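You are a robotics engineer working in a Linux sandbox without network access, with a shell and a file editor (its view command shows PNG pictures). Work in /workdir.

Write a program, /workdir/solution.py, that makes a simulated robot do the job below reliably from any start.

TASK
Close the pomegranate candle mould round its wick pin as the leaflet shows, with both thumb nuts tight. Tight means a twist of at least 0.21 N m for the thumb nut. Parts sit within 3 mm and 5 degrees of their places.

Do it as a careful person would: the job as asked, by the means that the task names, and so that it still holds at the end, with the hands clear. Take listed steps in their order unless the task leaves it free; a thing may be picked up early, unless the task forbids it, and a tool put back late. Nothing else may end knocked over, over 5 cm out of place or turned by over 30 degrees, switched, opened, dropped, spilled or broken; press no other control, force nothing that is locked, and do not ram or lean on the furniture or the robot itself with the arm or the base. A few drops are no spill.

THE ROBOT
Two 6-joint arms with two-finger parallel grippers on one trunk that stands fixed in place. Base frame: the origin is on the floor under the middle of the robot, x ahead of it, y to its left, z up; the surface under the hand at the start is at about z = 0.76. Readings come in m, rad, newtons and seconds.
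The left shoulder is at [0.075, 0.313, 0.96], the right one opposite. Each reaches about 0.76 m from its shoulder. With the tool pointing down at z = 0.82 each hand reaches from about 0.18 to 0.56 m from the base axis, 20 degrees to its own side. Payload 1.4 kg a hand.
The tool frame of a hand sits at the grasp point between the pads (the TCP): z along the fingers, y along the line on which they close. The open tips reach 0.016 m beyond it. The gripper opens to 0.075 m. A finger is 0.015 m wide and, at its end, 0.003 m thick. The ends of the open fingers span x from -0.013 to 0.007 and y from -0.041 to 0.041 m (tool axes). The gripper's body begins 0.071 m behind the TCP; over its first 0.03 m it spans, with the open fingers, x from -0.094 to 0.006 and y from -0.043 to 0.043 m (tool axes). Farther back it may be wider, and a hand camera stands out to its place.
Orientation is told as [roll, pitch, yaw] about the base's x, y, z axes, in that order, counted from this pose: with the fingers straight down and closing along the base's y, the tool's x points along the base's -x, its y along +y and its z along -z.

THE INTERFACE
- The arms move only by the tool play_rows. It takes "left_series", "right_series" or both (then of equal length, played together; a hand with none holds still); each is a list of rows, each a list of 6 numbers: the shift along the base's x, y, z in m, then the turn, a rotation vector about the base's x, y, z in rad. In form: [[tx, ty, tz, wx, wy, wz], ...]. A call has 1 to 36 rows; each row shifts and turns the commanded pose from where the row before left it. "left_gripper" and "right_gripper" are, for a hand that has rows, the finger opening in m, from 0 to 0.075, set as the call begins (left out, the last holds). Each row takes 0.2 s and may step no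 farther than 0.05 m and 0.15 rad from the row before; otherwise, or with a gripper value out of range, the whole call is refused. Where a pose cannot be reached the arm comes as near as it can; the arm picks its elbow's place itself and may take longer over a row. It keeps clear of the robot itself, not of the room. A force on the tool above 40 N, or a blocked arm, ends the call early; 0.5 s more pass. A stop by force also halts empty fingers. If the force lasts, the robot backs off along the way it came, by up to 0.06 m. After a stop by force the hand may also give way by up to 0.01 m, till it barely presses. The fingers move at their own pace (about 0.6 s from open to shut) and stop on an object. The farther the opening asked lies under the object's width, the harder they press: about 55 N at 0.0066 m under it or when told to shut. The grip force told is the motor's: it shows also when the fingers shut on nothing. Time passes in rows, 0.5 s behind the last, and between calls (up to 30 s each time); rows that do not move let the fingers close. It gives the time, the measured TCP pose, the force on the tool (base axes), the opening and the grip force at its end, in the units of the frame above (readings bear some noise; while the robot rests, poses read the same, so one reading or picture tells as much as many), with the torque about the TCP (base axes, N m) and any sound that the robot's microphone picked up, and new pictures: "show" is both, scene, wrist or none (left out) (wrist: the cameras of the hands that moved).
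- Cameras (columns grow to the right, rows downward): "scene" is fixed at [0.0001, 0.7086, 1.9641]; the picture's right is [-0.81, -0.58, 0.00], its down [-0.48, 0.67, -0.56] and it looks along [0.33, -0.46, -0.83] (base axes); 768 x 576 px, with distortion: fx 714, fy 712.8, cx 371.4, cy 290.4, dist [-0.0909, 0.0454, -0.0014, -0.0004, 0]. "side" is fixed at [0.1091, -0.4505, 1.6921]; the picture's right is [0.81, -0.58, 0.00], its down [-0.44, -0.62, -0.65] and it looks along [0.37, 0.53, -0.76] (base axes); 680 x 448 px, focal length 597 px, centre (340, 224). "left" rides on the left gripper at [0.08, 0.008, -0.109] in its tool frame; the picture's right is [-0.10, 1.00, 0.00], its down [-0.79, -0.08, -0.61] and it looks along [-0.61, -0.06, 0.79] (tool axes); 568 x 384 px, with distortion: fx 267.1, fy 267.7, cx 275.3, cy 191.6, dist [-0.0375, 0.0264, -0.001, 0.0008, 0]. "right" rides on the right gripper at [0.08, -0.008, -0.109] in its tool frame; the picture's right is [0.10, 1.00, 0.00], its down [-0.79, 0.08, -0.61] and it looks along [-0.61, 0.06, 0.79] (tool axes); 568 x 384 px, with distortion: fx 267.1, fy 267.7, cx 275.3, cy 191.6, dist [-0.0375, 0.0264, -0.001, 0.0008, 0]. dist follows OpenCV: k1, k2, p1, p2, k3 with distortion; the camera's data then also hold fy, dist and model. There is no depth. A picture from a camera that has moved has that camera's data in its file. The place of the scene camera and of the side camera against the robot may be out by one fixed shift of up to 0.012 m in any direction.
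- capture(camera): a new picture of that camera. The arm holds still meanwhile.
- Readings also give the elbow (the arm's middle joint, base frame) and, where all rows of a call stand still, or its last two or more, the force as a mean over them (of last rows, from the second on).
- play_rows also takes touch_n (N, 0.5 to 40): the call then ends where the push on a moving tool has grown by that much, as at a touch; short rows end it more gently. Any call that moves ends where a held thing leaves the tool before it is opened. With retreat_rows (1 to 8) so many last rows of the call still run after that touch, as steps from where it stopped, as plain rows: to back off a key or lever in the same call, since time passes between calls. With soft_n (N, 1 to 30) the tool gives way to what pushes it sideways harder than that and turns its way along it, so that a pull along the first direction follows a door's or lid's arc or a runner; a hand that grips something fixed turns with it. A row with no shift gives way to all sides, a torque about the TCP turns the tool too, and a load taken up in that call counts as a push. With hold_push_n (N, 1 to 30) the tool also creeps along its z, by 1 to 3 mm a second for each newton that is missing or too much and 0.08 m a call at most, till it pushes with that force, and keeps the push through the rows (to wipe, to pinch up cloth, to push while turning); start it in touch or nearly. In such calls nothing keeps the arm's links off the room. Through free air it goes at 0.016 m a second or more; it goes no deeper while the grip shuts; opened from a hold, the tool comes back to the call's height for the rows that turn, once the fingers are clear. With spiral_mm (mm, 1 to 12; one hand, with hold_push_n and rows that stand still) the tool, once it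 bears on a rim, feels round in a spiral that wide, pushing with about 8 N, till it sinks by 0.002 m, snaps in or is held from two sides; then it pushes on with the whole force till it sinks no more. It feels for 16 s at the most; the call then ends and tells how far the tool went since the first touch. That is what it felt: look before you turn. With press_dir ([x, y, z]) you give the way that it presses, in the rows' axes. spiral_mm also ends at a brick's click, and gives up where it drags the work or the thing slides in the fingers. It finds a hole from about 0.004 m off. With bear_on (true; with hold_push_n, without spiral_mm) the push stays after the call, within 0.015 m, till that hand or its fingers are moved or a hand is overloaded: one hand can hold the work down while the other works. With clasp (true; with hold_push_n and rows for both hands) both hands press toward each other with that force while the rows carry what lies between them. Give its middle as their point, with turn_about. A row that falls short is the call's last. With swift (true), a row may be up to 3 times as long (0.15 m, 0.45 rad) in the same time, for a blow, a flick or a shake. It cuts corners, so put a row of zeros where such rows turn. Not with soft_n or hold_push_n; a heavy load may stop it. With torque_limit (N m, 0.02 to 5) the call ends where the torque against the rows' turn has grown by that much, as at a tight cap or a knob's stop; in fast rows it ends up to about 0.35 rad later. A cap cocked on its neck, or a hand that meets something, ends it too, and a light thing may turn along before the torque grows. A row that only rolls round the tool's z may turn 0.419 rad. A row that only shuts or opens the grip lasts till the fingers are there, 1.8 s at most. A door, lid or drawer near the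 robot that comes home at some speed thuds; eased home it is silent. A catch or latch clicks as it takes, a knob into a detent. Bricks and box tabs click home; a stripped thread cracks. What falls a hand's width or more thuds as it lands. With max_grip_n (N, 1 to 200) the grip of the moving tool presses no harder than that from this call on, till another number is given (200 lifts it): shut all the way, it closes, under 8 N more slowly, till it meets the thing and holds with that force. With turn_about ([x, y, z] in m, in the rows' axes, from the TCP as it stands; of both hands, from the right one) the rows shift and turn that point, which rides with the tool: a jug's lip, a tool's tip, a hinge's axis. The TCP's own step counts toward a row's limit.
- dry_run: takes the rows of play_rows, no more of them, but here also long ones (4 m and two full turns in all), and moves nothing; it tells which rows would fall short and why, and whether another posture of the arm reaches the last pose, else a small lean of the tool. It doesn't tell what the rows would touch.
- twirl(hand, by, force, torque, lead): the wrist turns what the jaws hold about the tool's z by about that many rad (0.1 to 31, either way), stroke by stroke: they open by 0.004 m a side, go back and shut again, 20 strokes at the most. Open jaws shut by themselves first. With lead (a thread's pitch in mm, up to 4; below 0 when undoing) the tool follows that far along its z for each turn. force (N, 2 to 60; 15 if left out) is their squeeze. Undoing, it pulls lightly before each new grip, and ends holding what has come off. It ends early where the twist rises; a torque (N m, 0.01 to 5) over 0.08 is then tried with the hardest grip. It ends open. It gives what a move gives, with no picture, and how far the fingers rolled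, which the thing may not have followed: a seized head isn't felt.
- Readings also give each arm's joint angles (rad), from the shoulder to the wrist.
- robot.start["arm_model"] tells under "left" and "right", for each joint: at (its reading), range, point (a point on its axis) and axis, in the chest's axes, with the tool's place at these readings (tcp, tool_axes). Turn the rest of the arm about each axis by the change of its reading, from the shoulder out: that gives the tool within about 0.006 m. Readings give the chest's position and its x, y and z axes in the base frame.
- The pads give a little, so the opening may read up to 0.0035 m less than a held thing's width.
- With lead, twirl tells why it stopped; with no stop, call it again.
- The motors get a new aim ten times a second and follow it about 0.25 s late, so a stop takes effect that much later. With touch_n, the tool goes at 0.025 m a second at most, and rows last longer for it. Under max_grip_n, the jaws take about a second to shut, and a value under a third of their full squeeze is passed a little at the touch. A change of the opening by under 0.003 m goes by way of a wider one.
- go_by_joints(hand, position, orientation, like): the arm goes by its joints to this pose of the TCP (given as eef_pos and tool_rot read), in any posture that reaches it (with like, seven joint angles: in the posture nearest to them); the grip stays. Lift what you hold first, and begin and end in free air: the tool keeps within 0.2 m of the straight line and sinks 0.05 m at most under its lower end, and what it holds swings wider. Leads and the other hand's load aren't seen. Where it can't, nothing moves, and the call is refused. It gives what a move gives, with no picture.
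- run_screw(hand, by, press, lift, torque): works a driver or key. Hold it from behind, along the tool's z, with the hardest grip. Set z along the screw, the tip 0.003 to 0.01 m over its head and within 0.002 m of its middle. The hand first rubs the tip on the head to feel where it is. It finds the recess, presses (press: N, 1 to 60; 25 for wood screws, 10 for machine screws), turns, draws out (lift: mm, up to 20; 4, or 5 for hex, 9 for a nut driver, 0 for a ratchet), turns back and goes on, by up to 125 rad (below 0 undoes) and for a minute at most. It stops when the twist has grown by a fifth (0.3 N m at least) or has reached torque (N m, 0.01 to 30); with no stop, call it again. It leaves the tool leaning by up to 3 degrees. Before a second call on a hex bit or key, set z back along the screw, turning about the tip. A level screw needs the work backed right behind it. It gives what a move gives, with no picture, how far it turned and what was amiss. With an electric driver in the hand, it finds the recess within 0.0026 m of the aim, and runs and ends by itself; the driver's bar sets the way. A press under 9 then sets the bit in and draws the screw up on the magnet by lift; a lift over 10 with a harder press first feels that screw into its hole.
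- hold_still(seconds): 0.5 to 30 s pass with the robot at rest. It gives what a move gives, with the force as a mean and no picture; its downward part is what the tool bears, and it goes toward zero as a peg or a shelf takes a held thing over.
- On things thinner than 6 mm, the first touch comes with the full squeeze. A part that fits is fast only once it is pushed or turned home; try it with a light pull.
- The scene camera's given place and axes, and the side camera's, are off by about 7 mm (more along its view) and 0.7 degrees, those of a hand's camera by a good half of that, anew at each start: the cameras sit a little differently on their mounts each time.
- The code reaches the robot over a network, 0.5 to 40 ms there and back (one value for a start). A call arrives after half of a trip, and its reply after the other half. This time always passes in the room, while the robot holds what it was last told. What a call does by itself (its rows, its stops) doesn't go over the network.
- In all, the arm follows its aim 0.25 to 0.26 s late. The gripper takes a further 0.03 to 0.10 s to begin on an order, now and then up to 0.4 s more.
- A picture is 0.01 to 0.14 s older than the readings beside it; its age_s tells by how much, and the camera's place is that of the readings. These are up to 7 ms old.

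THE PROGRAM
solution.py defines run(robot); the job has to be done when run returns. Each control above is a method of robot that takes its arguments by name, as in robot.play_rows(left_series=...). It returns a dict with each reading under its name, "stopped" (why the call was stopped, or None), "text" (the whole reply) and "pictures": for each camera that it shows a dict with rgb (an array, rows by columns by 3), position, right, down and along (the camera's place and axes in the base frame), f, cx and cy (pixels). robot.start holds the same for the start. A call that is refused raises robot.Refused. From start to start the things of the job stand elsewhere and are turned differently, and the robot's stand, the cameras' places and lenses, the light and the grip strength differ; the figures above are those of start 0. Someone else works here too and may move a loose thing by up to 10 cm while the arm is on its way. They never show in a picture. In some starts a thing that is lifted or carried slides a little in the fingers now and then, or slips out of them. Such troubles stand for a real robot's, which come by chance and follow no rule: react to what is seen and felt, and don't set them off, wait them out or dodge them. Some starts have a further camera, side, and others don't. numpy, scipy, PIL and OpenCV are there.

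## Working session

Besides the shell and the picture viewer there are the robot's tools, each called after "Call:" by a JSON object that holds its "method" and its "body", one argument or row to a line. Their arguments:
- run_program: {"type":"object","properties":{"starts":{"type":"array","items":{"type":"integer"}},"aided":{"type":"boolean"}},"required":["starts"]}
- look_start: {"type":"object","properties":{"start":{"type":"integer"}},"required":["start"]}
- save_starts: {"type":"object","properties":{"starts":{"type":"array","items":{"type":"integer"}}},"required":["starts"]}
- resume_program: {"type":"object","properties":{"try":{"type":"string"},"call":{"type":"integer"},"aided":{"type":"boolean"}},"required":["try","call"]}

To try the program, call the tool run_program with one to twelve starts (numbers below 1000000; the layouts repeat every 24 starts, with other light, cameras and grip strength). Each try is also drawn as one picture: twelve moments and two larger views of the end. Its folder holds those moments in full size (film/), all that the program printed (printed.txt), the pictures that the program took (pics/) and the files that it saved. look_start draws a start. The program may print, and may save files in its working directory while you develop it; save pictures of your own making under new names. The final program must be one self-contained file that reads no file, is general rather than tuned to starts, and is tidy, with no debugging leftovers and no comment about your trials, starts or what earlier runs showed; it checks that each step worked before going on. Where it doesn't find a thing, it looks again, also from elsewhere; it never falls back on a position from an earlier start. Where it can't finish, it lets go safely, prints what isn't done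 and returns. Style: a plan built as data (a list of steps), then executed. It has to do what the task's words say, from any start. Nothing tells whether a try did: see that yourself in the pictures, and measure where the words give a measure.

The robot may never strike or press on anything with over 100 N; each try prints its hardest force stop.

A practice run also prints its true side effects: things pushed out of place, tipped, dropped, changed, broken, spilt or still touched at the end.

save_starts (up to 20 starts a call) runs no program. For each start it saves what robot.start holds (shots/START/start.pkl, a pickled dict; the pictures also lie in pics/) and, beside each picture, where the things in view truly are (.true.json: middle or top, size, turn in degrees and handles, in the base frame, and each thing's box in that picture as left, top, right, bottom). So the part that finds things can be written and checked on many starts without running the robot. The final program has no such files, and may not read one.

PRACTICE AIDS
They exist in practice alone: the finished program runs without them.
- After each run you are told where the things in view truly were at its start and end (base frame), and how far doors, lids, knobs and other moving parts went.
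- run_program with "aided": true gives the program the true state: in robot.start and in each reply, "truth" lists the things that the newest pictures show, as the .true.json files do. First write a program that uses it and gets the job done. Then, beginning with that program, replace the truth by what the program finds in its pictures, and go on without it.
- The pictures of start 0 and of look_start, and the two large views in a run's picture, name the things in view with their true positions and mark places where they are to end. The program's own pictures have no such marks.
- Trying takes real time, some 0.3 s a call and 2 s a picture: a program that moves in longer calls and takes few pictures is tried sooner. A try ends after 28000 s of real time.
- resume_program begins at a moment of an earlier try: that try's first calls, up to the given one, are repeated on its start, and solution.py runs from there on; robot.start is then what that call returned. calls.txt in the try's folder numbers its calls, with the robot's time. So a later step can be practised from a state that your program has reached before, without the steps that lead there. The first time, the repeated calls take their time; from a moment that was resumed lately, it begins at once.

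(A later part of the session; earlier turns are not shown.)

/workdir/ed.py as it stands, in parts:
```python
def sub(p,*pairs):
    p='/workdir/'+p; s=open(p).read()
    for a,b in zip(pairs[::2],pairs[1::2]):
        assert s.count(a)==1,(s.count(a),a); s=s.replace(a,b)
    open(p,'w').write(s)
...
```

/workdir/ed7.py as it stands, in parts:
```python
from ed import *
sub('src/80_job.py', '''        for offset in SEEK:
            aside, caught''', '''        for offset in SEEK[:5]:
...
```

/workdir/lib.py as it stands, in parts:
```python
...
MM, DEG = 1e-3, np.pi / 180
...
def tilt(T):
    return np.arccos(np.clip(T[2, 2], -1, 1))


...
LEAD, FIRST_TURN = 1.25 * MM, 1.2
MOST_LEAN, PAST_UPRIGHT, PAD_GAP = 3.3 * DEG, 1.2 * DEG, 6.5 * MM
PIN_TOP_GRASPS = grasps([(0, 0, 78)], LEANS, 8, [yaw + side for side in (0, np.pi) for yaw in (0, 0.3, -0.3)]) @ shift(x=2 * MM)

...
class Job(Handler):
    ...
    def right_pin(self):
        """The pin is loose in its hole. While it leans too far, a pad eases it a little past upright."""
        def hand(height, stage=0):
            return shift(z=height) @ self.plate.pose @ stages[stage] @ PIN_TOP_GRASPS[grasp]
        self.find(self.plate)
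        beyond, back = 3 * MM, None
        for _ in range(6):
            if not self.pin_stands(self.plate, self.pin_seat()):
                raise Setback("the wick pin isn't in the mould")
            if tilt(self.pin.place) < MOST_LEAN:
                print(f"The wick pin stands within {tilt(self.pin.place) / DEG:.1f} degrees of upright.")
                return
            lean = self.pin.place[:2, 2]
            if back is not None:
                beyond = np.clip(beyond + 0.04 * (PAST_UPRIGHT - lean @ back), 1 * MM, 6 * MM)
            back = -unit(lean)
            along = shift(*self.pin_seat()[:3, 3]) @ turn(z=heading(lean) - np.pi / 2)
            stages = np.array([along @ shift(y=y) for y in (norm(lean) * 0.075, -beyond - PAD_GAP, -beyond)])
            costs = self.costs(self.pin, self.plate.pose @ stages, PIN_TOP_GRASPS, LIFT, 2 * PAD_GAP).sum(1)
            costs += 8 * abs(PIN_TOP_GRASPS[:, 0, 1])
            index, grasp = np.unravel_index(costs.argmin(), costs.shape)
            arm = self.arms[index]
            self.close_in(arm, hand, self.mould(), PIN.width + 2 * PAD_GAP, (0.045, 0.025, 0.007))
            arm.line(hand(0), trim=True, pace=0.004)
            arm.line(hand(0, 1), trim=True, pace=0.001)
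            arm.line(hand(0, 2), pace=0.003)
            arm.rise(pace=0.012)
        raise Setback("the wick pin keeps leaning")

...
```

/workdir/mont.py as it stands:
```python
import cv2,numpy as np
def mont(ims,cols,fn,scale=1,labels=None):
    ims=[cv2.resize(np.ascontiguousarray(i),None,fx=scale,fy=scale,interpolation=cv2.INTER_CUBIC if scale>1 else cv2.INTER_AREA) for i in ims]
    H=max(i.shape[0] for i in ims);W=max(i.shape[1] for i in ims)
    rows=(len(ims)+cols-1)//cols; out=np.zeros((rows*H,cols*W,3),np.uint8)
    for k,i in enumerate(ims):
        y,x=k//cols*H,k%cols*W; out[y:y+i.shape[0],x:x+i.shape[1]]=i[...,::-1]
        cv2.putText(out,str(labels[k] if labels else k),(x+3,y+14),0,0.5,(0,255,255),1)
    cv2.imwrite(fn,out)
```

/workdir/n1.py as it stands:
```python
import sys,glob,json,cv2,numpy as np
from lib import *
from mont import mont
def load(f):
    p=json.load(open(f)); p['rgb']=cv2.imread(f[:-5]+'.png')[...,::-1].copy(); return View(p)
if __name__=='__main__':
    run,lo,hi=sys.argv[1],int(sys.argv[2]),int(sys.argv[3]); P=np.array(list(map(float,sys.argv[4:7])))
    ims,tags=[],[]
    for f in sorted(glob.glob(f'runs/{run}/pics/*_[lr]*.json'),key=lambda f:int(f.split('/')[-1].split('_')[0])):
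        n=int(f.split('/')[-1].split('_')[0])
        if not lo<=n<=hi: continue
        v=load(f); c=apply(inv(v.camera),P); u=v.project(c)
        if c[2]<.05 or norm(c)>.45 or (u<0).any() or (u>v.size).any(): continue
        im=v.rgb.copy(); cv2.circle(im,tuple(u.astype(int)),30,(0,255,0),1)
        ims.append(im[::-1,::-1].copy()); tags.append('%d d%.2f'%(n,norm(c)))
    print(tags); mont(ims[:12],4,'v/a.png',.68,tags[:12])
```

```bash
cd /workdir; for d in runs/036_start254 runs/036_start263; do echo $d; grep -B4 -A1 "left the tool" $d/log.txt | cut -c1-140 | grep -vE "^--|slipped"; grep -A14 "slipped" $d/log.txt | grep -E "grasp|err\[" | cut -c1-140 | head -12; done
```

```text
runs/036_start254
[98]   grip w57.9
[99]   line z819.7  lag[-0.8 -1.1 -6.8 -0.4  0.5  0.2] F[ 0.4  0.6 -3.9] Tz0.00 w57.9 e61
[102]  look r [384.3  95.4 911.9]
[102]     held m0.76 [-0.5  0.4  0.2 -0.1  0.1  0.2] w57.9 err[-0.3  4.4  3.2] tilt 0.6/0
[103]    STOP stopped in row 9 (right hand): the held thing left the tool; the commanded pose is now the measured one
[103]    TEXT heard: thud
[324]   line z795.7 T lag[ 1.1  1.  -0.3  0.1 -0.1  0.4] F[-0.9  0.2  1.4] Tz-0.01 w44.8 e62
[326]   line z788.1 T lag[ 0.  -0.  -0.9 -0.1  0.1  0.1] F[ 3.  -0.9  0. ] Tz0.00 w44.8 e63
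[327]   grip w26.3
[328]   line z809.7  lag[-0.7 -0.3 -4.3 -0.1  0.1 -0.1] F[ 0.2  0.6 -2.4] Tz0.04 w26.3 e61
[329]    STOP stopped in row 7 (right hand): the held thing left the tool; the commanded pose is now the measured one
[351]   grip w26.1
[352]   line z814.1  lag[ 0.6 -0.7 -2.2 -0.2 -0.  -0.2] F[-1.4 -0.1 -2. ] Tz0.00 w26.1 e48
[356]  look r [ 587.  -410.   905.8]
[356]     held m0.65 [-0.1  0.4  0.8 -0.1  1.4 -0. ] w26.1 err[ 3.6  3.  -1.3] tilt 63.7/61
[357]    STOP stopped in row 10 (right hand): the held thing left the tool; the commanded pose is now the measured one
[357]    TEXT heard: thud
[419]   line z793.0 T lag[-0.5 -0.1  0.1 -0.1  0.3 -0. ] F[-0.5 -1.6  1. ] Tz-0.02 w45.5 e113
[421]   line z785.6 T lag[-0.1  0.7 -0.3 -0.1 -0.2  0. ] F[-0.2 -0.1  2.7] Tz0.00 w45.5 e114
[422]   grip w26.3
[423]   line z808.1  lag[ 1.1  0.6 -2.8  0.  -0.2 -0.3] F[ 0.3 -0.2 -1.8] Tz-0.02 w26.3 e112
[424]    STOP stopped in row 11 (right hand): the held thing left the tool; the commanded pose is now the measured one
[113]     lower mou m0.84 s0.93 [ 0.   0.   0.  -0.8  1.7  0. ] sur0.6 err[1.2 3.9 1.7] tilt 1.9/2
[113]  grasp lower mould half right lean20 [ 0.  0. 30.] (0, 0.07500000000000001) 1.6s
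[117]     lower mou m0.84 s0.84 [-0.1  0.6 -0.2  0.3  0.1  0. ] sur0.3 err[0.8 3.8 1.5] tilt 1.9/2
[120]     lower mou m0.83 s0.90 [ 0.2  0.2  0.3 -0.1 -0.1 -0.1] sur1.0 err[0.6 3.9 1.6] tilt 1.8/2
[338]     thumb nut m0.72 s1.00 [ 0. -0.  0. -0.  0. -0.] sur0.0 err[ 2.2  5.5 -2.1] tilt 61.3/62
[338]  grasp thumb nut right lean50 [-7.2  1.3 19.1] (0, 0.045) 1.1s
[341]     thumb nut m0.57 s1.00 [-2.9 -2.6 -1.   0.4  3.5  0.8] sur2.4 err[ 4.2  3.6 -2. ] tilt 63.4/62
[344]     thumb nut m0.60 s1.00 [-2.3  0.3  1.4  0.3  0.   0.6] sur2.2 err[ 3.8  3.7 -0.8] tilt 63.3/62
[347]     thumb nut m0.58 s1.00 [-0.8  0.1  0.5 -0.1 -0.1  0.7] sur0.9 err[ 3.8  3.8 -0.5] tilt 63.2/62
[367]     thumb nut m0.70 s1.00 [ 0. -0. -0.  0.  0.  0.] sur0.0 err[ 1.8  1.9 -1.9] tilt 178.4/180
[367]  grasp thumb nut right lean150 [ 1.6 -4.5  0.3] (0, 0.045) 3.0s
[370]     thumb nut m0.75 s1.00 [-3.   3.5 -1.4  2.1  0.8  0. ] sur2.1 err[ 4.3  4.3 -1.9] tilt 179.5/180
runs/036_start263
[231]   line z799.5 T lag[ 2.  -1.   3.1 -0.2  0.1  0.1] F[-0.3 -1.   0. ] Tz-0.02 w75.0 e70
[233]   line z789.4 T lag[-0.1 -1.   0.  -0.3  0.1 -0.1] F[-1.   3.3  1. ] Tz-0.01 w75.0 e72
[234]   grip w58.0
[235]   line z810.1  lag[-1.2 -1.  -4.3 -0.3  0.1 -0.3] F[ 0.5  0.1 -3.3] Tz0.03 w58.0 e70
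[236]    STOP stopped in row 12 (left hand): the held thing left the tool; the commanded pose is now the measured one
[236]    TEXT heard: thud
[256]   grip w57.9
[257]   line z812.8  lag[ 0.3 -1.1 -1.3 -0.4  0.2  0. ] F[ 0.9 -2.7 -3.1] Tz0.00 w57.9 e80
[260]  look l [263.2 -70.1 914.9]
[260]     held m0.75 [-0.3 -0.2 -0.5  0.2  0.5 -0.1] w57.9 err[14.3 12.6  4.1] tilt 1.0/0
[261]    STOP stopped in row 9 (left hand): the held thing left the tool; the commanded pose is now the measured one
[261]    TEXT heard: thud
[355]     thumb nut m0.78 s1.00 [-0.3  0.5  1.8  0.9 -0.9 -4.6] sur2.7 err[13.3 12.6  1.9] tilt 1.1/0
[356]   line z790.0 T lag[-1.2  0.4 -1.3  0.1  0.1  0. ] F[ 1.1 -0.2 -0.6] Tz-0.04 w44.5 e73
[358]   line z785.4 T lag[ 1.   0.2  1.   0.  -0.   0.2] F[0.  0.9 1.7] Tz-0.03 w44.5 e73
[359]   grip w26.1
[360]    STOP stopped in row 9 (left hand): the held thing left the tool; the commanded pose is now the measured one
[243]     upper mou m0.85 s0.97 [-0.1 -0.2  0.1 -0.2  0.8 -0. ] sur0.3 err[13.5 11.5  1.9] tilt 0.7/0
[243]  grasp upper mould half left lean5 [ 0.  0. 27.] (0, 0.07500000000000001) 0.4s
[246]     upper mou m0.86 s1.00 [-0.3  0.6  0.3  1.3  0.1 -0.3] sur0.9 err[13.3 11.4  2.2] tilt 1.1/0
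[249]     upper mou m0.82 s1.00 [ 1.3 -1.4 -0.1  0.3  0.1  0.2] sur4.3 err[14.4 11.7  2.1] tilt 1.0/0
[252]     upper mou m0.79 s1.00 [ 0.2 -0.2  0.2 -0.6  0.1  0.2] sur1.2 err[14.5 11.8  2.2] tilt 0.8/0
[268]     upper mou m0.85 s1.00 [-0.  -0.   0.  -0.1  0.6  0. ] sur0.2 err[13.6 11.5  2.2] tilt 0.6/0
[268]  grasp upper mould half left lean0 [ 0.  0. 27.] (0, 0.07500000000000001) 0.3s
[271]     upper mou m0.86 s1.00 [ 0.5 -0.   0.2  1.1  0.3 -0.2] sur0.8 err[14.1 11.8  2.3] tilt 1.1/0
[274]     upper mou m0.84 s1.00 [ 1.2 -1.1 -0.1 -0.   0.1  0.2] sur3.5 err[14.9 12.   2.2] tilt 0.9/0
[277]     upper mou m0.80 s1.00 [-0.1  0.   0.1 -0.3 -0.   0.2] sur1.0 err[14.9 12.   2.2] tilt 0.9/0
[372]     thumb nut m0.71 s1.00 [-0.   0.   0.  -1.5  0.   0. ] sur0.4 err[16.4 11.  -0.4] tilt 0.9/0
[372]  grasp thumb nut left lean0 [ 0.   0.  22.5] (0, 0.045) 0.6s
```

```bash
cd /workdir; cat > ed8.py <<'EOF'
from ed import *
sub('src/80_job.py', '''MOST_LEAN, PAST_UPRIGHT, PAD_GAP = 3.3 * DEG, 1.2 * DEG, 6.5 * MM
''', '''MOST_LEANS = np.array([2.7, 2.7, 2.7, 3.0, 3.3, 3.3]) * DEG  # of the pin, as the pushes go on; the task allows 5
PAST_UPRIGHT, PAD_GAP = 1.2 * DEG, 6.5 * MM
''', '''beyond, back = 3 * MM, None
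        for _ in range(6):''', '''beyond, back = 2.3 * MM, None
        for most in MOST_LEANS:''', 'tilt(self.pin.place) < MOST_LEAN:', 'tilt(self.pin.place) < most:')
EOF
PYTHONPATH=. python3 ed8.py; sh build.sh; cp lib.py solution.py; python3 -m pyflakes solution.py 2>&1 | head; awk 'length>130' solution.py; md5sum solution.py; rm -rf src_v8; cp -r src src_v8
```

```text
python3.13: No module named pyflakes
e27a84faf1dc0d83e43e93e65571592d  solution.py
```

Call:
{"method": "run_program", "body": {
  "starts": [264,265,266,267,268,269,270,271,272,273,274,275]
}}

```text
start 264: the program ran to its end; ended at 1138 s after 575 calls; force stops 0; side effects: none; picture: runs/037_start264/film.png
truly, at the start (base frame, m): mould clamp plate middle [0.455, 0.072, 0.803], turned -72.0 degrees; lower mould half middle [0.559, 0.291, 0.786], turned 146.0 degrees; wick pin middle [0.55, 0.372, 0.816], turned -90.0 degrees; upper mould half middle [0.475, -0.09, 0.784], turned 172.0 degrees; thumb nut middle [0.561, -0.245, 0.778], turned -61.0 degrees; thumb nut middle [0.635, -0.217, 0.778], turned -33.0 degrees; sponge middle [0.225, -0.53, 0.776]; candle snuffer middle [0.257, -0.67, 0.775], turned 174.0 degrees; trivet middle [0.45, -0.61, 0.769], turned -85.0 degrees; craft stick middle [0.47, 0.585, 0.761], turned -92.0 degrees; craft stick middle [0.483, 0.574, 0.761], turned -92.0 degrees; lower mould board middle [0.489, 0.37, 0.775], turned -90.0 degrees; craft stick middle [0.497, 0.591, 0.761], turned -90.0 degrees; craft stick middle [0.512, 0.569, 0.761], turned -88.0 degrees; steel wax pitcher middle [0.613, -0.426, 0.808], turned 60.0 degrees; craft stick middle [0.537, 0.597, 0.761], turned -81.0 degrees
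truly, at the end (base frame, m): mould clamp plate middle [0.455, 0.073, 0.803], turned -72.0 degrees; lower mould half middle [0.455, 0.073, 0.791], turned 107.0 degrees; wick pin middle [0.454, 0.072, 0.818], turned -120.0 degrees; upper mould half middle [0.455, 0.073, 0.823], turned -73.0 degrees; thumb nut middle [0.469, 0.029, 0.847], turned 178.0 degrees; thumb nut middle [0.441, 0.117, 0.847], turned -122.0 degrees; sponge middle [0.225, -0.53, 0.776]; lower mould board middle [0.489, 0.371, 0.775], turned -89.0 degrees; craft stick middle [0.47, 0.585, 0.761], turned -92.0 degrees; trivet middle [0.45, -0.61, 0.769], turned -85.0 degrees; craft stick middle [0.483, 0.574, 0.761], turned -92.0 degrees; candle snuffer middle [0.257, -0.67, 0.775], turned 174.0 degrees; craft stick middle [0.512, 0.569, 0.761], turned -88.0 degrees; craft stick middle [0.497, 0.591, 0.761], turned -90.0 degrees; steel wax pitcher middle [0.613, -0.426, 0.808], turned 60.0 degrees; craft stick middle [0.537, 0.597, 0.761], turned -81.0 degrees
truly, parts that move: left hot plate heat dial turns from 210 (shut) to 0 (open) degrees: 210 at the start, 210 to 210 on the way, 210 at the end
The wick pin stands within 0.3 degrees of upright.
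The thumb nut holds against 0.40 N m.
The thumb nut holds against 0.40 N m.
The thumb nut holds against 0.39 N m.
The wick pin stands within 1.2 degrees of upright.
The mould is closed and both thumb nuts are tight.

start 265: the program ran to its end; ended at 1253 s after 657 calls; force stops 1, the hardest at 40 N; side effects: none; picture: runs/037_start265/film.png
truly, at the start (base frame, m): mould clamp plate middle [0.447, 0.057, 0.803], turned 179.0 degrees; lower mould half middle [0.437, 0.326, 0.786], turned 20.0 degrees; wick pin middle [0.543, 0.264, 0.816], turned -98.0 degrees; upper mould half middle [0.435, -0.146, 0.784], turned 59.0 degrees; thumb nut middle [0.65, -0.332, 0.769], turned -65.0 degrees; thumb nut middle [0.617, -0.204, 0.778], turned 155.0 degrees; sponge middle [0.225, -0.63, 0.776]; craft stick middle [0.47, 0.485, 0.761], turned -92.0 degrees; craft stick middle [0.482, 0.474, 0.761], turned -91.0 degrees; craft stick middle [0.497, 0.491, 0.761], turned -90.0 degrees; craft stick middle [0.512, 0.469, 0.761], turned -88.0 degrees; craft stick middle [0.537, 0.497, 0.761], turned -81.0 degrees; lower mould board middle [0.483, 0.272, 0.775], turned -98.0 degrees; candle snuffer middle [0.258, -0.77, 0.775], turned 174.0 degrees; trivet middle [0.45, -0.71, 0.769], turned -85.0 degrees; craft stick middle [0.582, 0.465, 0.761], turned -66.0 degrees
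truly, at the end (base frame, m): mould clamp plate middle [0.447, 0.058, 0.803], turned 179.0 degrees; lower mould half middle [0.447, 0.058, 0.791], turned -1.0 degrees; wick pin middle [0.447, 0.058, 0.818], turned -120.0 degrees; upper mould half middle [0.447, 0.058, 0.823], turned 179.0 degrees; thumb nut middle [0.493, 0.057, 0.847], turned -75.0 degrees; thumb nut middle [0.401, 0.058, 0.847], turned 55.0 degrees; sponge middle [0.225, -0.63, 0.776]; craft stick middle [0.47, 0.485, 0.761], turned -92.0 degrees; craft stick middle [0.482, 0.474, 0.761], turned -91.0 degrees; craft stick middle [0.497, 0.491, 0.761], turned -90.0 degrees; craft stick middle [0.512, 0.469, 0.761], turned -88.0 degrees; lower mould board middle [0.483, 0.272, 0.775], turned -98.0 degrees; craft stick middle [0.537, 0.497, 0.761], turned -81.0 degrees; upper mould board middle [0.51, -0.24, 0.764], turned -90.0 degrees; craft stick middle [0.582, 0.465, 0.761], turned -66.0 degrees; trivet middle [0.45, -0.71, 0.769], turned -85.0 degrees
truly, parts that move: left hot plate heat dial turns from 210 (shut) to 0 (open) degrees: 210 at the start, 210 to 210 on the way, 210 at the end; kitchen scale tare button slides from 0 (shut) to 2 (open) mm: -0 at the start, -0 to -0 on the way, -0 at the end
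The wick pin stands within 1.5 degrees of upright.
The thumb nut holds against 0.43 N m.
The thumb nut holds against 0.52 N m.
The thumb nut holds against 0.40 N m.
The wick pin stands within 0.4 degrees of upright.
The mould is closed and both thumb nuts are tight.

start 266: the program ran to its end; ended at 1627 s after 860 calls; force stops 0; side effects: none; picture: runs/037_start266/film.png
truly, at the start (base frame, m): mould clamp plate middle [0.474, 0.041, 0.803], turned -82.0 degrees; lower mould half middle [0.381, 0.225, 0.786], turned 105.0 degrees; wick pin middle [0.533, 0.277, 0.816], turned -92.0 degrees; upper mould half middle [0.422, -0.22, 0.784], turned -155.0 degrees; thumb nut middle [0.644, -0.329, 0.778], turned -91.0 degrees; thumb nut middle [0.546, -0.103, 0.769], turned -114.0 degrees; sponge middle [0.225, -0.63, 0.776]; craft stick middle [0.47, 0.485, 0.761], turned -92.0 degrees; craft stick middle [0.483, 0.474, 0.761], turned -92.0 degrees; craft stick middle [0.497, 0.491, 0.761], turned -90.0 degrees; craft stick middle [0.512, 0.469, 0.761], turned -88.0 degrees; craft stick middle [0.537, 0.497, 0.761], turned -81.0 degrees; lower mould board middle [0.472, 0.278, 0.775], turned -92.0 degrees; candle snuffer middle [0.257, -0.77, 0.775], turned 174.0 degrees; trivet middle [0.45, -0.71, 0.769], turned -85.0 degrees; kitchen scale tare button middle [0.164, 0.775, 0.779], slid to -0.0 (shut 0.0, open 0.002)
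truly, at the end (base frame, m): mould clamp plate middle [0.473, 0.042, 0.803], turned -73.0 degrees; lower mould half middle [0.473, 0.042, 0.791], turned 107.0 degrees; wick pin middle [0.471, 0.041, 0.818], turned -112.0 degrees; upper mould half middle [0.473, 0.042, 0.823], turned -73.0 degrees; thumb nut middle [0.46, 0.086, 0.847], turned -129.0 degrees; thumb nut middle [0.486, -0.002, 0.847], turned 36.0 degrees; craft stick middle [0.47, 0.485, 0.761], turned -92.0 degrees; craft stick middle [0.483, 0.474, 0.761], turned -92.0 degrees; sponge middle [0.225, -0.63, 0.776]; craft stick middle [0.497, 0.491, 0.761], turned -90.0 degrees; lower mould board middle [0.472, 0.278, 0.775], turned -92.0 degrees; craft stick middle [0.512, 0.469, 0.761], turned -88.0 degrees; craft stick middle [0.537, 0.497, 0.761], turned -81.0 degrees; upper mould board middle [0.534, -0.267, 0.764], turned -91.0 degrees; craft stick middle [0.582, 0.465, 0.761], turned -66.0 degrees; steel wax pitcher middle [0.613, -0.526, 0.808], turned 60.0 degrees
truly, parts that move: kitchen scale tare button slides from 0 (shut) to 2 (open) mm: -0 at the start, -0 to -0 on the way, -0 at the end; left hot plate heat dial turns from 210 (shut) to 0 (open) degrees: 210 at the start, 210 to 210 on the way, 210 at the end
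The wick pin stands within 2.6 degrees of upright.
To start the second thumb nut: the thumb nut doesn't catch its thread.
To start the second thumb nut: the mould isn't where it was.
The thumb nut holds against 0.40 N m.
The thumb nut holds against 0.42 N m.
The thumb nut holds against 0.43 N m.
The wick pin stands within 2.4 degrees of upright.
The mould is closed and both thumb nuts are tight.

start 267: the program ran to its end; ended at 1219 s after 631 calls; force stops 0; side effects: none; picture: runs/037_start267/film.png
truly, at the start (base frame, m): mould clamp plate middle [0.455, 0.069, 0.803], turned -92.0 degrees; lower mould half middle [0.406, 0.265, 0.786], turned -16.0 degrees; wick pin middle [0.573, 0.321, 0.816], turned -77.0 degrees; upper mould half middle [0.482, -0.105, 0.784], turned -56.0 degrees; thumb nut middle [0.574, -0.287, 0.778], turned 34.0 degrees; thumb nut middle [0.507, -0.228, 0.778], turned -101.0 degrees; sponge middle [0.225, -0.58, 0.776]; craft stick middle [0.47, 0.535, 0.761], turned -92.0 degrees; craft stick middle [0.482, 0.524, 0.761], turned -91.0 degrees; craft stick middle [0.497, 0.541, 0.761], turned -90.0 degrees; craft stick middle [0.512, 0.519, 0.761], turned -88.0 degrees; trivet middle [0.45, -0.66, 0.769], turned -85.0 degrees; craft stick middle [0.537, 0.547, 0.761], turned -81.0 degrees; candle snuffer middle [0.258, -0.72, 0.775], turned 174.0 degrees; lower mould board middle [0.514, 0.307, 0.775], turned -77.0 degrees; craft stick middle [0.582, 0.515, 0.761], turned -66.0 degrees
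truly, at the end (base frame, m): mould clamp plate middle [0.455, 0.069, 0.803], turned -93.0 degrees; lower mould half middle [0.455, 0.07, 0.791], turned -93.0 degrees; wick pin middle [0.454, 0.07, 0.818], turned -115.0 degrees; upper mould half middle [0.456, 0.069, 0.823], turned -93.0 degrees; thumb nut middle [0.457, 0.115, 0.847], turned -93.0 degrees; thumb nut middle [0.453, 0.023, 0.847], turned 107.0 degrees; sponge middle [0.225, -0.58, 0.776]; craft stick middle [0.47, 0.535, 0.761], turned -92.0 degrees; craft stick middle [0.482, 0.524, 0.761], turned -91.0 degrees; craft stick middle [0.497, 0.541, 0.761], turned -90.0 degrees; craft stick middle [0.512, 0.519, 0.761], turned -88.0 degrees; lower mould board middle [0.514, 0.307, 0.775], turned -77.0 degrees; craft stick middle [0.537, 0.547, 0.761], turned -81.0 degrees; trivet middle [0.45, -0.66, 0.769], turned -85.0 degrees; upper mould board middle [0.513, -0.211, 0.764], turned -103.0 degrees; candle snuffer middle [0.258, -0.72, 0.775], turned 174.0 degrees
truly, parts that move: left hot plate heat dial turns from 210 (shut) to 0 (open) degrees: 210 at the start, 210 to 210 on the way, 210 at the end
The wick pin stands within 1.2 degrees of upright.
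The thumb nut holds against 0.41 N m.
The thumb nut holds against 0.40 N m.
The thumb nut holds against 0.48 N m.
The wick pin stands within 2.0 degrees of upright.
The mould is closed and both thumb nuts are tight.

start 268: the program ran to its end; ended at 1344 s after 692 calls; force stops 0; side effects: none; picture: runs/037_start268/film.png
truly, at the start (base frame, m): mould clamp plate middle [0.451, 0.046, 0.803], turned -101.0 degrees; lower mould half middle [0.633, 0.243, 0.786], turned -86.0 degrees; wick pin middle [0.569, 0.276, 0.815], turned -91.0 degrees; upper mould half middle [0.641, -0.263, 0.784], turned -8.0 degrees; thumb nut middle [0.536, -0.359, 0.769], turned 51.0 degrees; thumb nut middle [0.517, -0.13, 0.778], turned -111.0 degrees; sponge middle [0.225, -0.63, 0.776]; craft stick middle [0.47, 0.485, 0.761], turned -92.0 degrees; craft stick middle [0.483, 0.474, 0.761], turned -92.0 degrees; craft stick middle [0.497, 0.491, 0.761], turned -90.0 degrees; craft stick middle [0.512, 0.469, 0.761], turned -88.0 degrees; candle snuffer middle [0.257, -0.77, 0.775], turned 174.0 degrees; trivet middle [0.45, -0.71, 0.769], turned -85.0 degrees; craft stick middle [0.537, 0.497, 0.761], turned -81.0 degrees; steel wax pitcher middle [0.613, -0.526, 0.808], turned 60.0 degrees; upper mould board middle [0.516, -0.223, 0.764], turned -90.0 degrees
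truly, at the end (base frame, m): mould clamp plate middle [0.451, 0.046, 0.803], turned -102.0 degrees; lower mould half middle [0.45, 0.047, 0.791], turned -102.0 degrees; wick pin middle [0.45, 0.045, 0.818], turned -121.0 degrees; upper mould half middle [0.451, 0.047, 0.823], turned -102.0 degrees; thumb nut middle [0.46, 0.091, 0.847], turned -88.0 degrees; thumb nut middle [0.442, 0.001, 0.847], turned 116.0 degrees; sponge middle [0.225, -0.63, 0.776]; craft stick middle [0.47, 0.485, 0.761], turned -92.0 degrees; craft stick middle [0.483, 0.474, 0.761], turned -92.0 degrees; craft stick middle [0.497, 0.491, 0.761], turned -90.0 degrees; craft stick middle [0.512, 0.469, 0.761], turned -88.0 degrees; craft stick middle [0.537, 0.497, 0.761], turned -81.0 degrees; lower mould board middle [0.508, 0.276, 0.775], turned -91.0 degrees; upper mould board middle [0.516, -0.223, 0.764], turned -90.0 degrees; craft stick middle [0.582, 0.465, 0.761], turned -66.0 degrees; steel wax pitcher middle [0.613, -0.526, 0.808], turned 60.0 degrees
truly, parts that move: kitchen scale tare button slides from 0 (shut) to 2 (open) mm: -0 at the start, -0 to -0 on the way, -0 at the end; left hot plate heat dial turns from 210 (shut) to 0 (open) degrees: 210 at the start, 210 to 210 on the way, 210 at the end
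The wick pin stands within 0.5 degrees of upright.
To start the first thumb nut: the thumb nut slipped out of the fingers.
The thumb nut holds against 0.41 N m.
The thumb nut holds against 0.46 N m.
The thumb nut holds against 0.40 N m.
The wick pin stands within 2.0 degrees of upright.
The mould is closed and both thumb nuts are tight.

start 269: the program ran to its end; ended at 1167 s after 615 calls; force stops 0; side effects: none; picture: runs/037_start269/film.png
truly, at the start (base frame, m): mould clamp plate middle [0.43, 0.063, 0.803], turned -170.0 degrees; lower mould half middle [0.546, 0.326, 0.786], turned -88.0 degrees; wick pin middle [0.57, 0.244, 0.816], turned -90.0 degrees; upper mould half middle [0.624, -0.333, 0.784], turned -125.0 degrees; thumb nut middle [0.55, -0.303, 0.778], turned -86.0 degrees; thumb nut middle [0.65, -0.17, 0.778], turned -77.0 degrees; sponge middle [0.225, -0.63, 0.776]; craft stick middle [0.47, 0.485, 0.761], turned -92.0 degrees; craft stick middle [0.483, 0.474, 0.761], turned -92.0 degrees; craft stick middle [0.497, 0.491, 0.761], turned -90.0 degrees; craft stick middle [0.512, 0.469, 0.761], turned -88.0 degrees; craft stick middle [0.537, 0.497, 0.761], turned -81.0 degrees; trivet middle [0.45, -0.71, 0.769], turned -85.0 degrees; candle snuffer middle [0.257, -0.77, 0.775], turned 174.0 degrees; craft stick middle [0.582, 0.465, 0.761], turned -66.0 degrees; upper mould board middle [0.527, -0.245, 0.764], turned -93.0 degrees
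truly, at the end (base frame, m): mould clamp plate middle [0.43, 0.063, 0.803], turned -170.0 degrees; lower mould half middle [0.431, 0.063, 0.791], turned 10.0 degrees; wick pin middle [0.431, 0.063, 0.818], turned -109.0 degrees; upper mould half middle [0.431, 0.063, 0.823], turned -170.0 degrees; thumb nut middle [0.475, 0.072, 0.847], turned 132.0 degrees; thumb nut middle [0.385, 0.055, 0.847], turned -166.0 degrees; craft stick middle [0.47, 0.485, 0.761], turned -92.0 degrees; craft stick middle [0.483, 0.474, 0.761], turned -92.0 degrees; sponge middle [0.225, -0.63, 0.776]; craft stick middle [0.497, 0.491, 0.761], turned -90.0 degrees; craft stick middle [0.512, 0.469, 0.761], turned -88.0 degrees; craft stick middle [0.537, 0.497, 0.761], turned -81.0 degrees; lower mould board middle [0.509, 0.243, 0.775], turned -90.0 degrees; upper mould board middle [0.527, -0.245, 0.764], turned -93.0 degrees; craft stick middle [0.582, 0.465, 0.761], turned -66.0 degrees; steel wax pitcher middle [0.613, -0.526, 0.808], turned 60.0 degrees
truly, parts that move: left hot plate heat dial turns from 210 (shut) to 0 (open) degrees: 210 at the start, 210 to 210 on the way, 210 at the end
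The wick pin stands within 2.1 degrees of upright.
The thumb nut holds against 0.44 N m.
The thumb nut holds against 0.45 N m.
The thumb nut holds against 0.43 N m.
The wick pin stands within 1.8 degrees of upright.
The mould is closed and both thumb nuts are tight.

start 270: the program ran to its end; ended at 1045 s after 616 calls; force stops 0; side effects: none; picture: runs/037_start270/film.png
truly, at the start (base frame, m): mould clamp plate middle [0.442, 0.024, 0.803], turned -90.0 degrees; lower mould half middle [0.494, 0.176, 0.786], turned 23.0 degrees; wick pin middle [0.528, 0.28, 0.816], turned -83.0 degrees; upper mould half middle [0.47, -0.32, 0.784], turned 14.0 degrees; thumb nut middle [0.635, -0.172, 0.778], turned -7.0 degrees; thumb nut middle [0.694, -0.266, 0.769], turned -121.0 degrees; sponge middle [0.225, -0.63, 0.776]; lower mould board middle [0.468, 0.271, 0.775], turned -82.0 degrees; trivet middle [0.45, -0.71, 0.769], turned -85.0 degrees; candle snuffer middle [0.258, -0.77, 0.775], turned 174.0 degrees; upper mould board middle [0.526, -0.249, 0.764], turned -77.0 degrees; steel wax pitcher middle [0.613, -0.526, 0.808], turned 60.0 degrees; craft stick middle [0.482, 0.474, 0.761], turned -91.0 degrees
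truly, at the end (base frame, m): mould clamp plate middle [0.442, 0.024, 0.803], turned -90.0 degrees; lower mould half middle [0.443, 0.024, 0.791], turned -90.0 degrees; wick pin middle [0.442, 0.024, 0.818], turned -98.0 degrees; upper mould half middle [0.443, 0.024, 0.823], turned -90.0 degrees; thumb nut middle [0.635, -0.172, 0.778], turned -7.0 degrees; thumb nut middle [0.759, -0.329, 0.769], turned -119.0 degrees; sponge middle [0.225, -0.63, 0.776]; craft stick middle [0.47, 0.485, 0.761], turned -92.0 degrees; craft stick middle [0.482, 0.474, 0.761], turned -91.0 degrees; craft stick middle [0.497, 0.491, 0.761], turned -90.0 degrees; lower mould board middle [0.468, 0.271, 0.775], turned -83.0 degrees; craft stick middle [0.512, 0.469, 0.761], turned -88.0 degrees; craft stick middle [0.537, 0.497, 0.761], turned -81.0 degrees; craft stick middle [0.582, 0.465, 0.761], turned -66.0 degrees; upper mould board middle [0.526, -0.249, 0.764], turned -77.0 degrees; trivet middle [0.45, -0.71, 0.769], turned -85.0 degrees
truly, parts that move: kitchen scale tare button slides from 0 (shut) to 2 (open) mm: -0 at the start, -0 to -0 on the way, -0 at the end; left hot plate heat dial turns from 210 (shut) to 0 (open) degrees: 210 at the start, 210 to 210 on the way, 210 at the end; right hot plate heat dial turns from 210 (shut) to 0 (open) degrees: 210 at the start, 210 to 210 on the way, 210 at the end
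The wick pin stands within 0.8 degrees of upright.
To close the mould with the upper half: the upper mould half slipped out of the fingers.
To start the first thumb nut: the thumb nut isn't where it was.
To start the first thumb nut: the thumb nut is nowhere to be seen.
To start the first thumb nut: the thumb nut is nowhere to be seen.
To start the first thumb nut: the thumb nut is nowhere to be seen.
To start the first thumb nut: the thumb nut is nowhere to be seen.
To start the first thumb nut: the thumb nut is nowhere to be seen.
To start the first thumb nut: the thumb nut is nowhere to be seen.
To start the first thumb nut: the thumb nut is nowhere to be seen.
Not done: start the first thumb nut; start the second thumb nut; tighten the first thumb nut; tighten the second thumb nut; make sure that the first thumb nut is still tight; leave the wick pin upright.

start 271: the program ran to its end; ended at 1373 s after 745 calls; force stops 0; side effects: none; picture: runs/037_start271/film.png
truly, at the start (base frame, m): mould clamp plate middle [0.447, -0.019, 0.803], turned -98.0 degrees; lower mould half middle [0.609, 0.299, 0.786], turned -130.0 degrees; wick pin middle [0.568, 0.216, 0.816], turned -91.0 degrees; upper mould half middle [0.401, -0.182, 0.783], turned 152.0 degrees; thumb nut middle [0.54, -0.362, 0.778], turned 62.0 degrees; thumb nut middle [0.593, -0.1, 0.769], turned 159.0 degrees; craft stick middle [0.47, 0.435, 0.761], turned -92.0 degrees; craft stick middle [0.483, 0.424, 0.761], turned -92.0 degrees; craft stick middle [0.497, 0.441, 0.761], turned -90.0 degrees; craft stick middle [0.512, 0.419, 0.761], turned -88.0 degrees; upper mould board middle [0.526, -0.271, 0.764], turned -91.0 degrees; craft stick middle [0.537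, 0.447, 0.761], turned -81.0 degrees; craft stick middle [0.582, 0.415, 0.761], turned -66.0 degrees; lower mould board middle [0.507, 0.216, 0.775], turned -91.0 degrees; kitchen scale middle [0.25, 0.78, 0.769], turned -90.0 degrees; wax pellet tub middle [0.445, 0.79, 0.815], turned -70.0 degrees
truly, at the end (base frame, m): mould clamp plate middle [0.448, -0.019, 0.803], turned -98.0 degrees; lower mould half middle [0.447, -0.02, 0.791], turned 82.0 degrees; wick pin middle [0.446, -0.02, 0.818], turned -124.0 degrees; upper mould half middle [0.448, -0.019, 0.823], turned -97.0 degrees; thumb nut middle [0.441, -0.065, 0.847], turned 132.0 degrees; thumb nut middle [0.454, 0.026, 0.847], turned 46.0 degrees; craft stick middle [0.47, 0.435, 0.761], turned -92.0 degrees; craft stick middle [0.483, 0.424, 0.761], turned -92.0 degrees; craft stick middle [0.497, 0.441, 0.761], turned -90.0 degrees; craft stick middle [0.512, 0.419, 0.761], turned -88.0 degrees; sponge middle [0.225, -0.68, 0.776]; craft stick middle [0.537, 0.447, 0.761], turned -81.0 degrees; upper mould board middle [0.526, -0.271, 0.764], turned -91.0 degrees; craft stick middle [0.582, 0.415, 0.761], turned -66.0 degrees; lower mould board middle [0.507, 0.216, 0.775], turned -91.0 degrees; steel wax pitcher middle [0.613, -0.576, 0.808], turned 60.0 degrees
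truly, parts that move: kitchen scale tare button slides from 0 (shut) to 2 (open) mm: -0 at the start, -0 to -0 on the way, -0 at the end; left hot plate heat dial turns from 210 (shut) to 0 (open) degrees: 210 at the start, 210 to 210 on the way, 210 at the end
The wick pin stands within 2.6 degrees of upright.
To start the second thumb nut: the thumb nut slipped out of the fingers.
The thumb nut holds against 0.39 N m.
The thumb nut holds against 0.42 N m.
The thumb nut holds against 0.39 N m.
The wick pin stands within 2.3 degrees of upright.
The mould is closed and both thumb nuts are tight.

start 272: the program ran to its end; ended at 1154 s after 605 calls; force stops 0; side effects: none; picture: runs/037_start272/film.png
truly, at the start (base frame, m): mould clamp plate middle [0.455, -0.052, 0.803], turned -64.0 degrees; lower mould half middle [0.465, 0.238, 0.786], turned 0.0 degrees; wick pin middle [0.508, 0.191, 0.816], turned -85.0 degrees; upper mould half middle [0.458, -0.435, 0.784], turned -138.0 degrees; thumb nut middle [0.574, -0.137, 0.769], turned -56.0 degrees; thumb nut middle [0.539, -0.202, 0.769], turned 101.0 degrees; craft stick middle [0.47, 0.385, 0.761], turned -92.0 degrees; kitchen scale tare button middle [0.164, 0.675, 0.779], slid to -0.0 (shut 0.0, open 0.002); craft stick middle [0.483, 0.374, 0.761], turned -92.0 degrees; craft stick middle [0.497, 0.391, 0.761], turned -90.0 degrees; sponge middle [0.225, -0.73, 0.776]; kitchen scale middle [0.25, 0.73, 0.769], turned -90.0 degrees; craft stick middle [0.512, 0.369, 0.761], turned -88.0 degrees; craft stick middle [0.537, 0.397, 0.761], turned -81.0 degrees; upper mould board middle [0.519, -0.362, 0.764], turned -86.0 degrees; wax pellet tub middle [0.445, 0.74,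 0.815], turned -70.0 degrees
truly, at the end (base frame, m): mould clamp plate middle [0.456, -0.052, 0.803], turned -64.0 degrees; lower mould half middle [0.456, -0.053, 0.791], turned -64.0 degrees; wick pin middle [0.456, -0.054, 0.818], turned -77.0 degrees; upper mould half middle [0.456, -0.051, 0.823], turned -64.0 degrees; thumb nut middle [0.435, -0.011, 0.847], turned 175.0 degrees; thumb nut middle [0.476, -0.093, 0.847], turned -40.0 degrees; craft stick middle [0.47, 0.385, 0.761], turned -92.0 degrees; craft stick middle [0.483, 0.374, 0.761], turned -92.0 degrees; craft stick middle [0.497, 0.391, 0.761], turned -90.0 degrees; upper mould board middle [0.519, -0.362, 0.764], turned -86.0 degrees; craft stick middle [0.512, 0.369, 0.761], turned -88.0 degrees; craft stick middle [0.537, 0.397, 0.761], turned -81.0 degrees; kitchen scale tare button middle [0.164, 0.675, 0.779], slid to -0.0 (shut 0.0, open 0.002); lower mould board middle [0.448, 0.185, 0.775], turned -85.0 degrees; sponge middle [0.225, -0.73, 0.776]; kitchen scale middle [0.25, 0.73, 0.769], turned -90.0 degrees
truly, parts that move: kitchen scale tare button slides from 0 (shut) to 2 (open) mm: -0 at the start, -0 to -0 on the way, -0 at the end; left hot plate heat dial turns from 210 (shut) to 0 (open) degrees: 210 at the start, 210 to 210 on the way, 210 at the end
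To put the lower half over the studs: the lower mould half slipped out of the fingers.
The wick pin stands within 2.0 degrees of upright.
The thumb nut holds against 0.40 N m.
The thumb nut holds against 0.44 N m.
The thumb nut holds against 0.45 N m.
The wick pin stands within 2.2 degrees of upright.
The mould is closed and both thumb nuts are tight.

start 273: the program ran to its end; ended at 1335 s after 706 calls; force stops 0; side effects: none; picture: runs/037_start273/film.png
truly, at the start (base frame, m): mould clamp plate middle [0.456, 0.043, 0.803], turned -83.0 degrees; lower mould half middle [0.372, 0.234, 0.786], turned -113.0 degrees; wick pin middle [0.549, 0.307, 0.816], turned -93.0 degrees; upper mould half middle [0.471, -0.131, 0.784], turned -42.0 degrees; thumb nut middle [0.584, -0.315, 0.769], turned 91.0 degrees; thumb nut middle [0.582, -0.149, 0.778], turned 179.0 degrees; sponge middle [0.225, -0.58, 0.776]; lower mould board middle [0.488, 0.31, 0.775], turned -93.0 degrees; candle snuffer middle [0.257, -0.72, 0.775], turned 174.0 degrees; trivet middle [0.45, -0.66, 0.769], turned -85.0 degrees; steel wax pitcher middle [0.613, -0.476, 0.808], turned 60.0 degrees
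truly, at the end (base frame, m): mould clamp plate middle [0.457, 0.043, 0.803], turned -83.0 degrees; lower mould half middle [0.457, 0.043, 0.791], turned 97.0 degrees; wick pin middle [0.457, 0.045, 0.818], turned -135.0 degrees; upper mould half middle [0.457, 0.043, 0.823], turned -83.0 degrees; thumb nut middle [0.451, 0.089, 0.847], turned -27.0 degrees; thumb nut middle [0.462, -0.002, 0.847], turned 56.0 degrees; sponge middle [0.225, -0.58, 0.776]; craft stick middle [0.47, 0.535, 0.761], turned -92.0 degrees; craft stick middle [0.483, 0.524, 0.761], turned -92.0 degrees; lower mould board middle [0.488, 0.31, 0.775], turned -93.0 degrees; craft stick middle [0.497, 0.541, 0.761], turned -90.0 degrees; craft stick middle [0.512, 0.519, 0.761], turned -88.0 degrees; craft stick middle [0.537, 0.547, 0.761], turned -81.0 degrees; trivet middle [0.45, -0.66, 0.769], turned -85.0 degrees; candle snuffer middle [0.257, -0.72, 0.775], turned 174.0 degrees; craft stick middle [0.582, 0.515, 0.761], turned -66.0 degrees
truly, parts that move: left hot plate heat dial turns from 210 (shut) to 0 (open) degrees: 210 at the start, 210 to 210 on the way, 210 at the end
To stand the wick pin in the lower half: the fingers missed the wick pin.
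The wick pin stands within 2.8 degrees of upright.
The thumb nut holds against 0.62 N m.
The thumb nut holds against 0.41 N m.
The thumb nut holds against 0.40 N m.
The wick pin stands within 2.4 degrees of upright.
The mould is closed and both thumb nuts are tight.

start 274: the program ran to its end; ended at 1200 s after 614 calls; force stops 0; side effects: none; picture: runs/037_start274/film.png
truly, at the start (base frame, m): mould clamp plate middle [0.452, -0.012, 0.803], turned -96.0 degrees; lower mould half middle [0.461, 0.285, 0.786], turned 2.0 degrees; wick pin middle [0.561, 0.207, 0.816], turned -86.0 degrees; upper mould half middle [0.375, -0.268, 0.783], turned -110.0 degrees; thumb nut middle [0.558, -0.348, 0.778], turned -59.0 degrees; thumb nut middle [0.556, -0.078, 0.769], turned 97.0 degrees; craft stick middle [0.47, 0.435, 0.761], turned -92.0 degrees; craft stick middle [0.482, 0.424, 0.761], turned -91.0 degrees; craft stick middle [0.497, 0.441, 0.761], turned -90.0 degrees; upper mould board middle [0.512, -0.268, 0.764], turned -94.0 degrees; craft stick middle [0.512, 0.419, 0.761], turned -88.0 degrees; craft stick middle [0.537, 0.447, 0.761], turned -81.0 degrees; kitchen scale tare button middle [0.164, 0.725, 0.779], slid to -0.0 (shut 0.0, open 0.002); craft stick middle [0.582, 0.415, 0.761], turned -66.0 degrees; kitchen scale middle [0.25, 0.78, 0.769], turned -90.0 degrees; lower mould board middle [0.5, 0.201, 0.775], turned -86.0 degrees
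truly, at the end (base frame, m): mould clamp plate middle [0.452, -0.012, 0.803], turned -96.0 degrees; lower mould half middle [0.452, -0.012, 0.791], turned -96.0 degrees; wick pin middle [0.454, -0.011, 0.818], turned -113.0 degrees; upper mould half middle [0.453, -0.012, 0.823], turned -96.0 degrees; thumb nut middle [0.457, 0.034, 0.847], turned -179.0 degrees; thumb nut middle [0.448, -0.058, 0.847], turned -36.0 degrees; craft stick middle [0.47, 0.435, 0.761], turned -92.0 degrees; craft stick middle [0.482, 0.424, 0.761], turned -91.0 degrees; craft stick middle [0.497, 0.441, 0.761], turned -90.0 degrees; craft stick middle [0.512, 0.419, 0.761], turned -88.0 degrees; sponge middle [0.225, -0.68, 0.776]; upper mould board middle [0.512, -0.268, 0.764], turned -94.0 degrees; craft stick middle [0.537, 0.447, 0.761], turned -81.0 degrees; craft stick middle [0.582, 0.415, 0.761], turned -66.0 degrees; kitchen scale tare button middle [0.164, 0.725, 0.779], slid to -0.0 (shut 0.0, open 0.002); lower mould board middle [0.5, 0.202, 0.775], turned -86.0 degrees
truly, parts that move: kitchen scale tare button slides from 0 (shut) to 2 (open) mm: -0 at the start, -0 to -0 on the way, -0 at the end; left hot plate heat dial turns from 210 (shut) to 0 (open) degrees: 210 at the start, 210 to 210 on the way, 210 at the end
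The wick pin stands within 2.6 degrees of upright.
The thumb nut holds against 0.39 N m.
The thumb nut holds against 0.41 N m.
The thumb nut holds against 0.41 N m.
The wick pin stands within 2.7 degrees of upright.
The mould is closed and both thumb nuts are tight.

start 275: the program ran to its end; ended at 1252 s after 666 calls; force stops 0; side effects: none; picture: runs/037_start275/film.png
truly, at the start (base frame, m): mould clamp plate middle [0.444, -0.097, 0.803], turned -71.0 degrees; lower mould half middle [0.415, 0.224, 0.786], turned -38.0 degrees; wick pin middle [0.573, 0.143, 0.816], turned -99.0 degrees; upper mould half middle [0.388, -0.255, 0.783], turned -12.0 degrees; thumb nut middle [0.526, -0.223, 0.772], turned 58.0 degrees; thumb nut middle [0.505, -0.428, 0.778], turned -55.0 degrees; sponge middle [0.225, -0.73, 0.776]; lower mould board middle [0.513, 0.152, 0.775], turned -99.0 degrees; upper mould board middle [0.51, -0.34, 0.764], turned -90.0 degrees; candle snuffer middle [0.257, -0.87, 0.775], turned 174.0 degrees; craft stick middle [0.483, 0.374, 0.761], turned -92.0 degrees; craft stick middle [0.47, 0.385, 0.761], turned -92.0 degrees; trivet middle [0.45, -0.81, 0.769], turned -85.0 degrees; craft stick middle [0.512, 0.369, 0.761], turned -88.0 degrees
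truly, at the end (base frame, m): mould clamp plate middle [0.444, -0.097, 0.803], turned -71.0 degrees; lower mould half middle [0.444, -0.097, 0.791], turned -71.0 degrees; wick pin middle [0.444, -0.097, 0.818], turned -137.0 degrees; upper mould half middle [0.444, -0.096, 0.823], turned -70.0 degrees; thumb nut middle [0.429, -0.054, 0.847], turned -79.0 degrees; thumb nut middle [0.46, -0.14, 0.847], turned -160.0 degrees; craft stick middle [0.47, 0.385, 0.761], turned -92.0 degrees; craft stick middle [0.483, 0.374, 0.761], turned -92.0 degrees; craft stick middle [0.497, 0.391, 0.761], turned -90.0 degrees; craft stick middle [0.512, 0.369, 0.761], turned -88.0 degrees; craft stick middle [0.537, 0.397, 0.761], turned -81.0 degrees; upper mould board middle [0.51, -0.34, 0.764], turned -90.0 degrees; sponge middle [0.225, -0.73, 0.776]; craft stick middle [0.582, 0.365, 0.761], turned -66.0 degrees; kitchen scale middle [0.25, 0.73, 0.769], turned -90.0 degrees; wax pellet tub middle [0.445, 0.74, 0.815], turned -70.0 degrees
truly, parts that move: kitchen scale tare button slides from 0 (shut) to 2 (open) mm: -0 at the start, -0 to -0 on the way, -0 at the end; left hot plate heat dial turns from 210 (shut) to 0 (open) degrees: 210 at the start, 210 to 210 on the way, 210 at the end
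To put the lower half over the studs: the lower mould half slipped out of the fingers.
The wick pin stands within 2.0 degrees of upright.
The thumb nut holds against 0.41 N m.
The thumb nut holds against 0.40 N m.
The thumb nut holds against 0.40 N m.
The wick pin stands within 0.7 degrees of upright.
The mould is closed and both thumb nuts are tight.
```

```bash
cd /workdir; python3 n1.py 037_start270 200 420 .759 -.329 .769; cp v/a.png v/b.png; grep -n -i -E "stop|force" runs/037_start265/calls.txt | head; ls runs/037_start265/pics | grep png | sort -n | tr '\n' ' ' | sed 's/.png//g; s/_right/r/g; s/_left/l/g'
```

```text
['226 d0.41', '229 d0.40', '232 d0.39', '241 d0.44', '332 d0.22', '335 d0.21', '340 d0.35', '343 d0.44', '346 d0.41', '349 d0.40', '386 d0.32', '389 d0.40', '395 d0.43']
000l 000r 000_scene 000_side 001l 002r 006l 010l 014l 018l 021l 025l 031r 035r 039r 043r 046r 050r 055l 059l 063l 066l 071r 075r 079r 082r 086r 091l 094l 097l 107l 110l 116l 129l 132l 136l 139l 142l 151l 154l 160l 172l 175l 179l 182l 185l 188l 200l 203l 206l 209l 214r 217r 220r 229r 245r 248r 253l 256l 259l 268l 271l 276l 288l 291l 296r 299r 302r 310r 313r 319r 336r 339r 342r 345r 355r 372r 375r 379l 383l 386l 394l 397l 402l 419l 422l 425l 540l 543l 547l 550l 673l 676l 679l 682l 698l 701l 704l 707l 710l 714l 
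```

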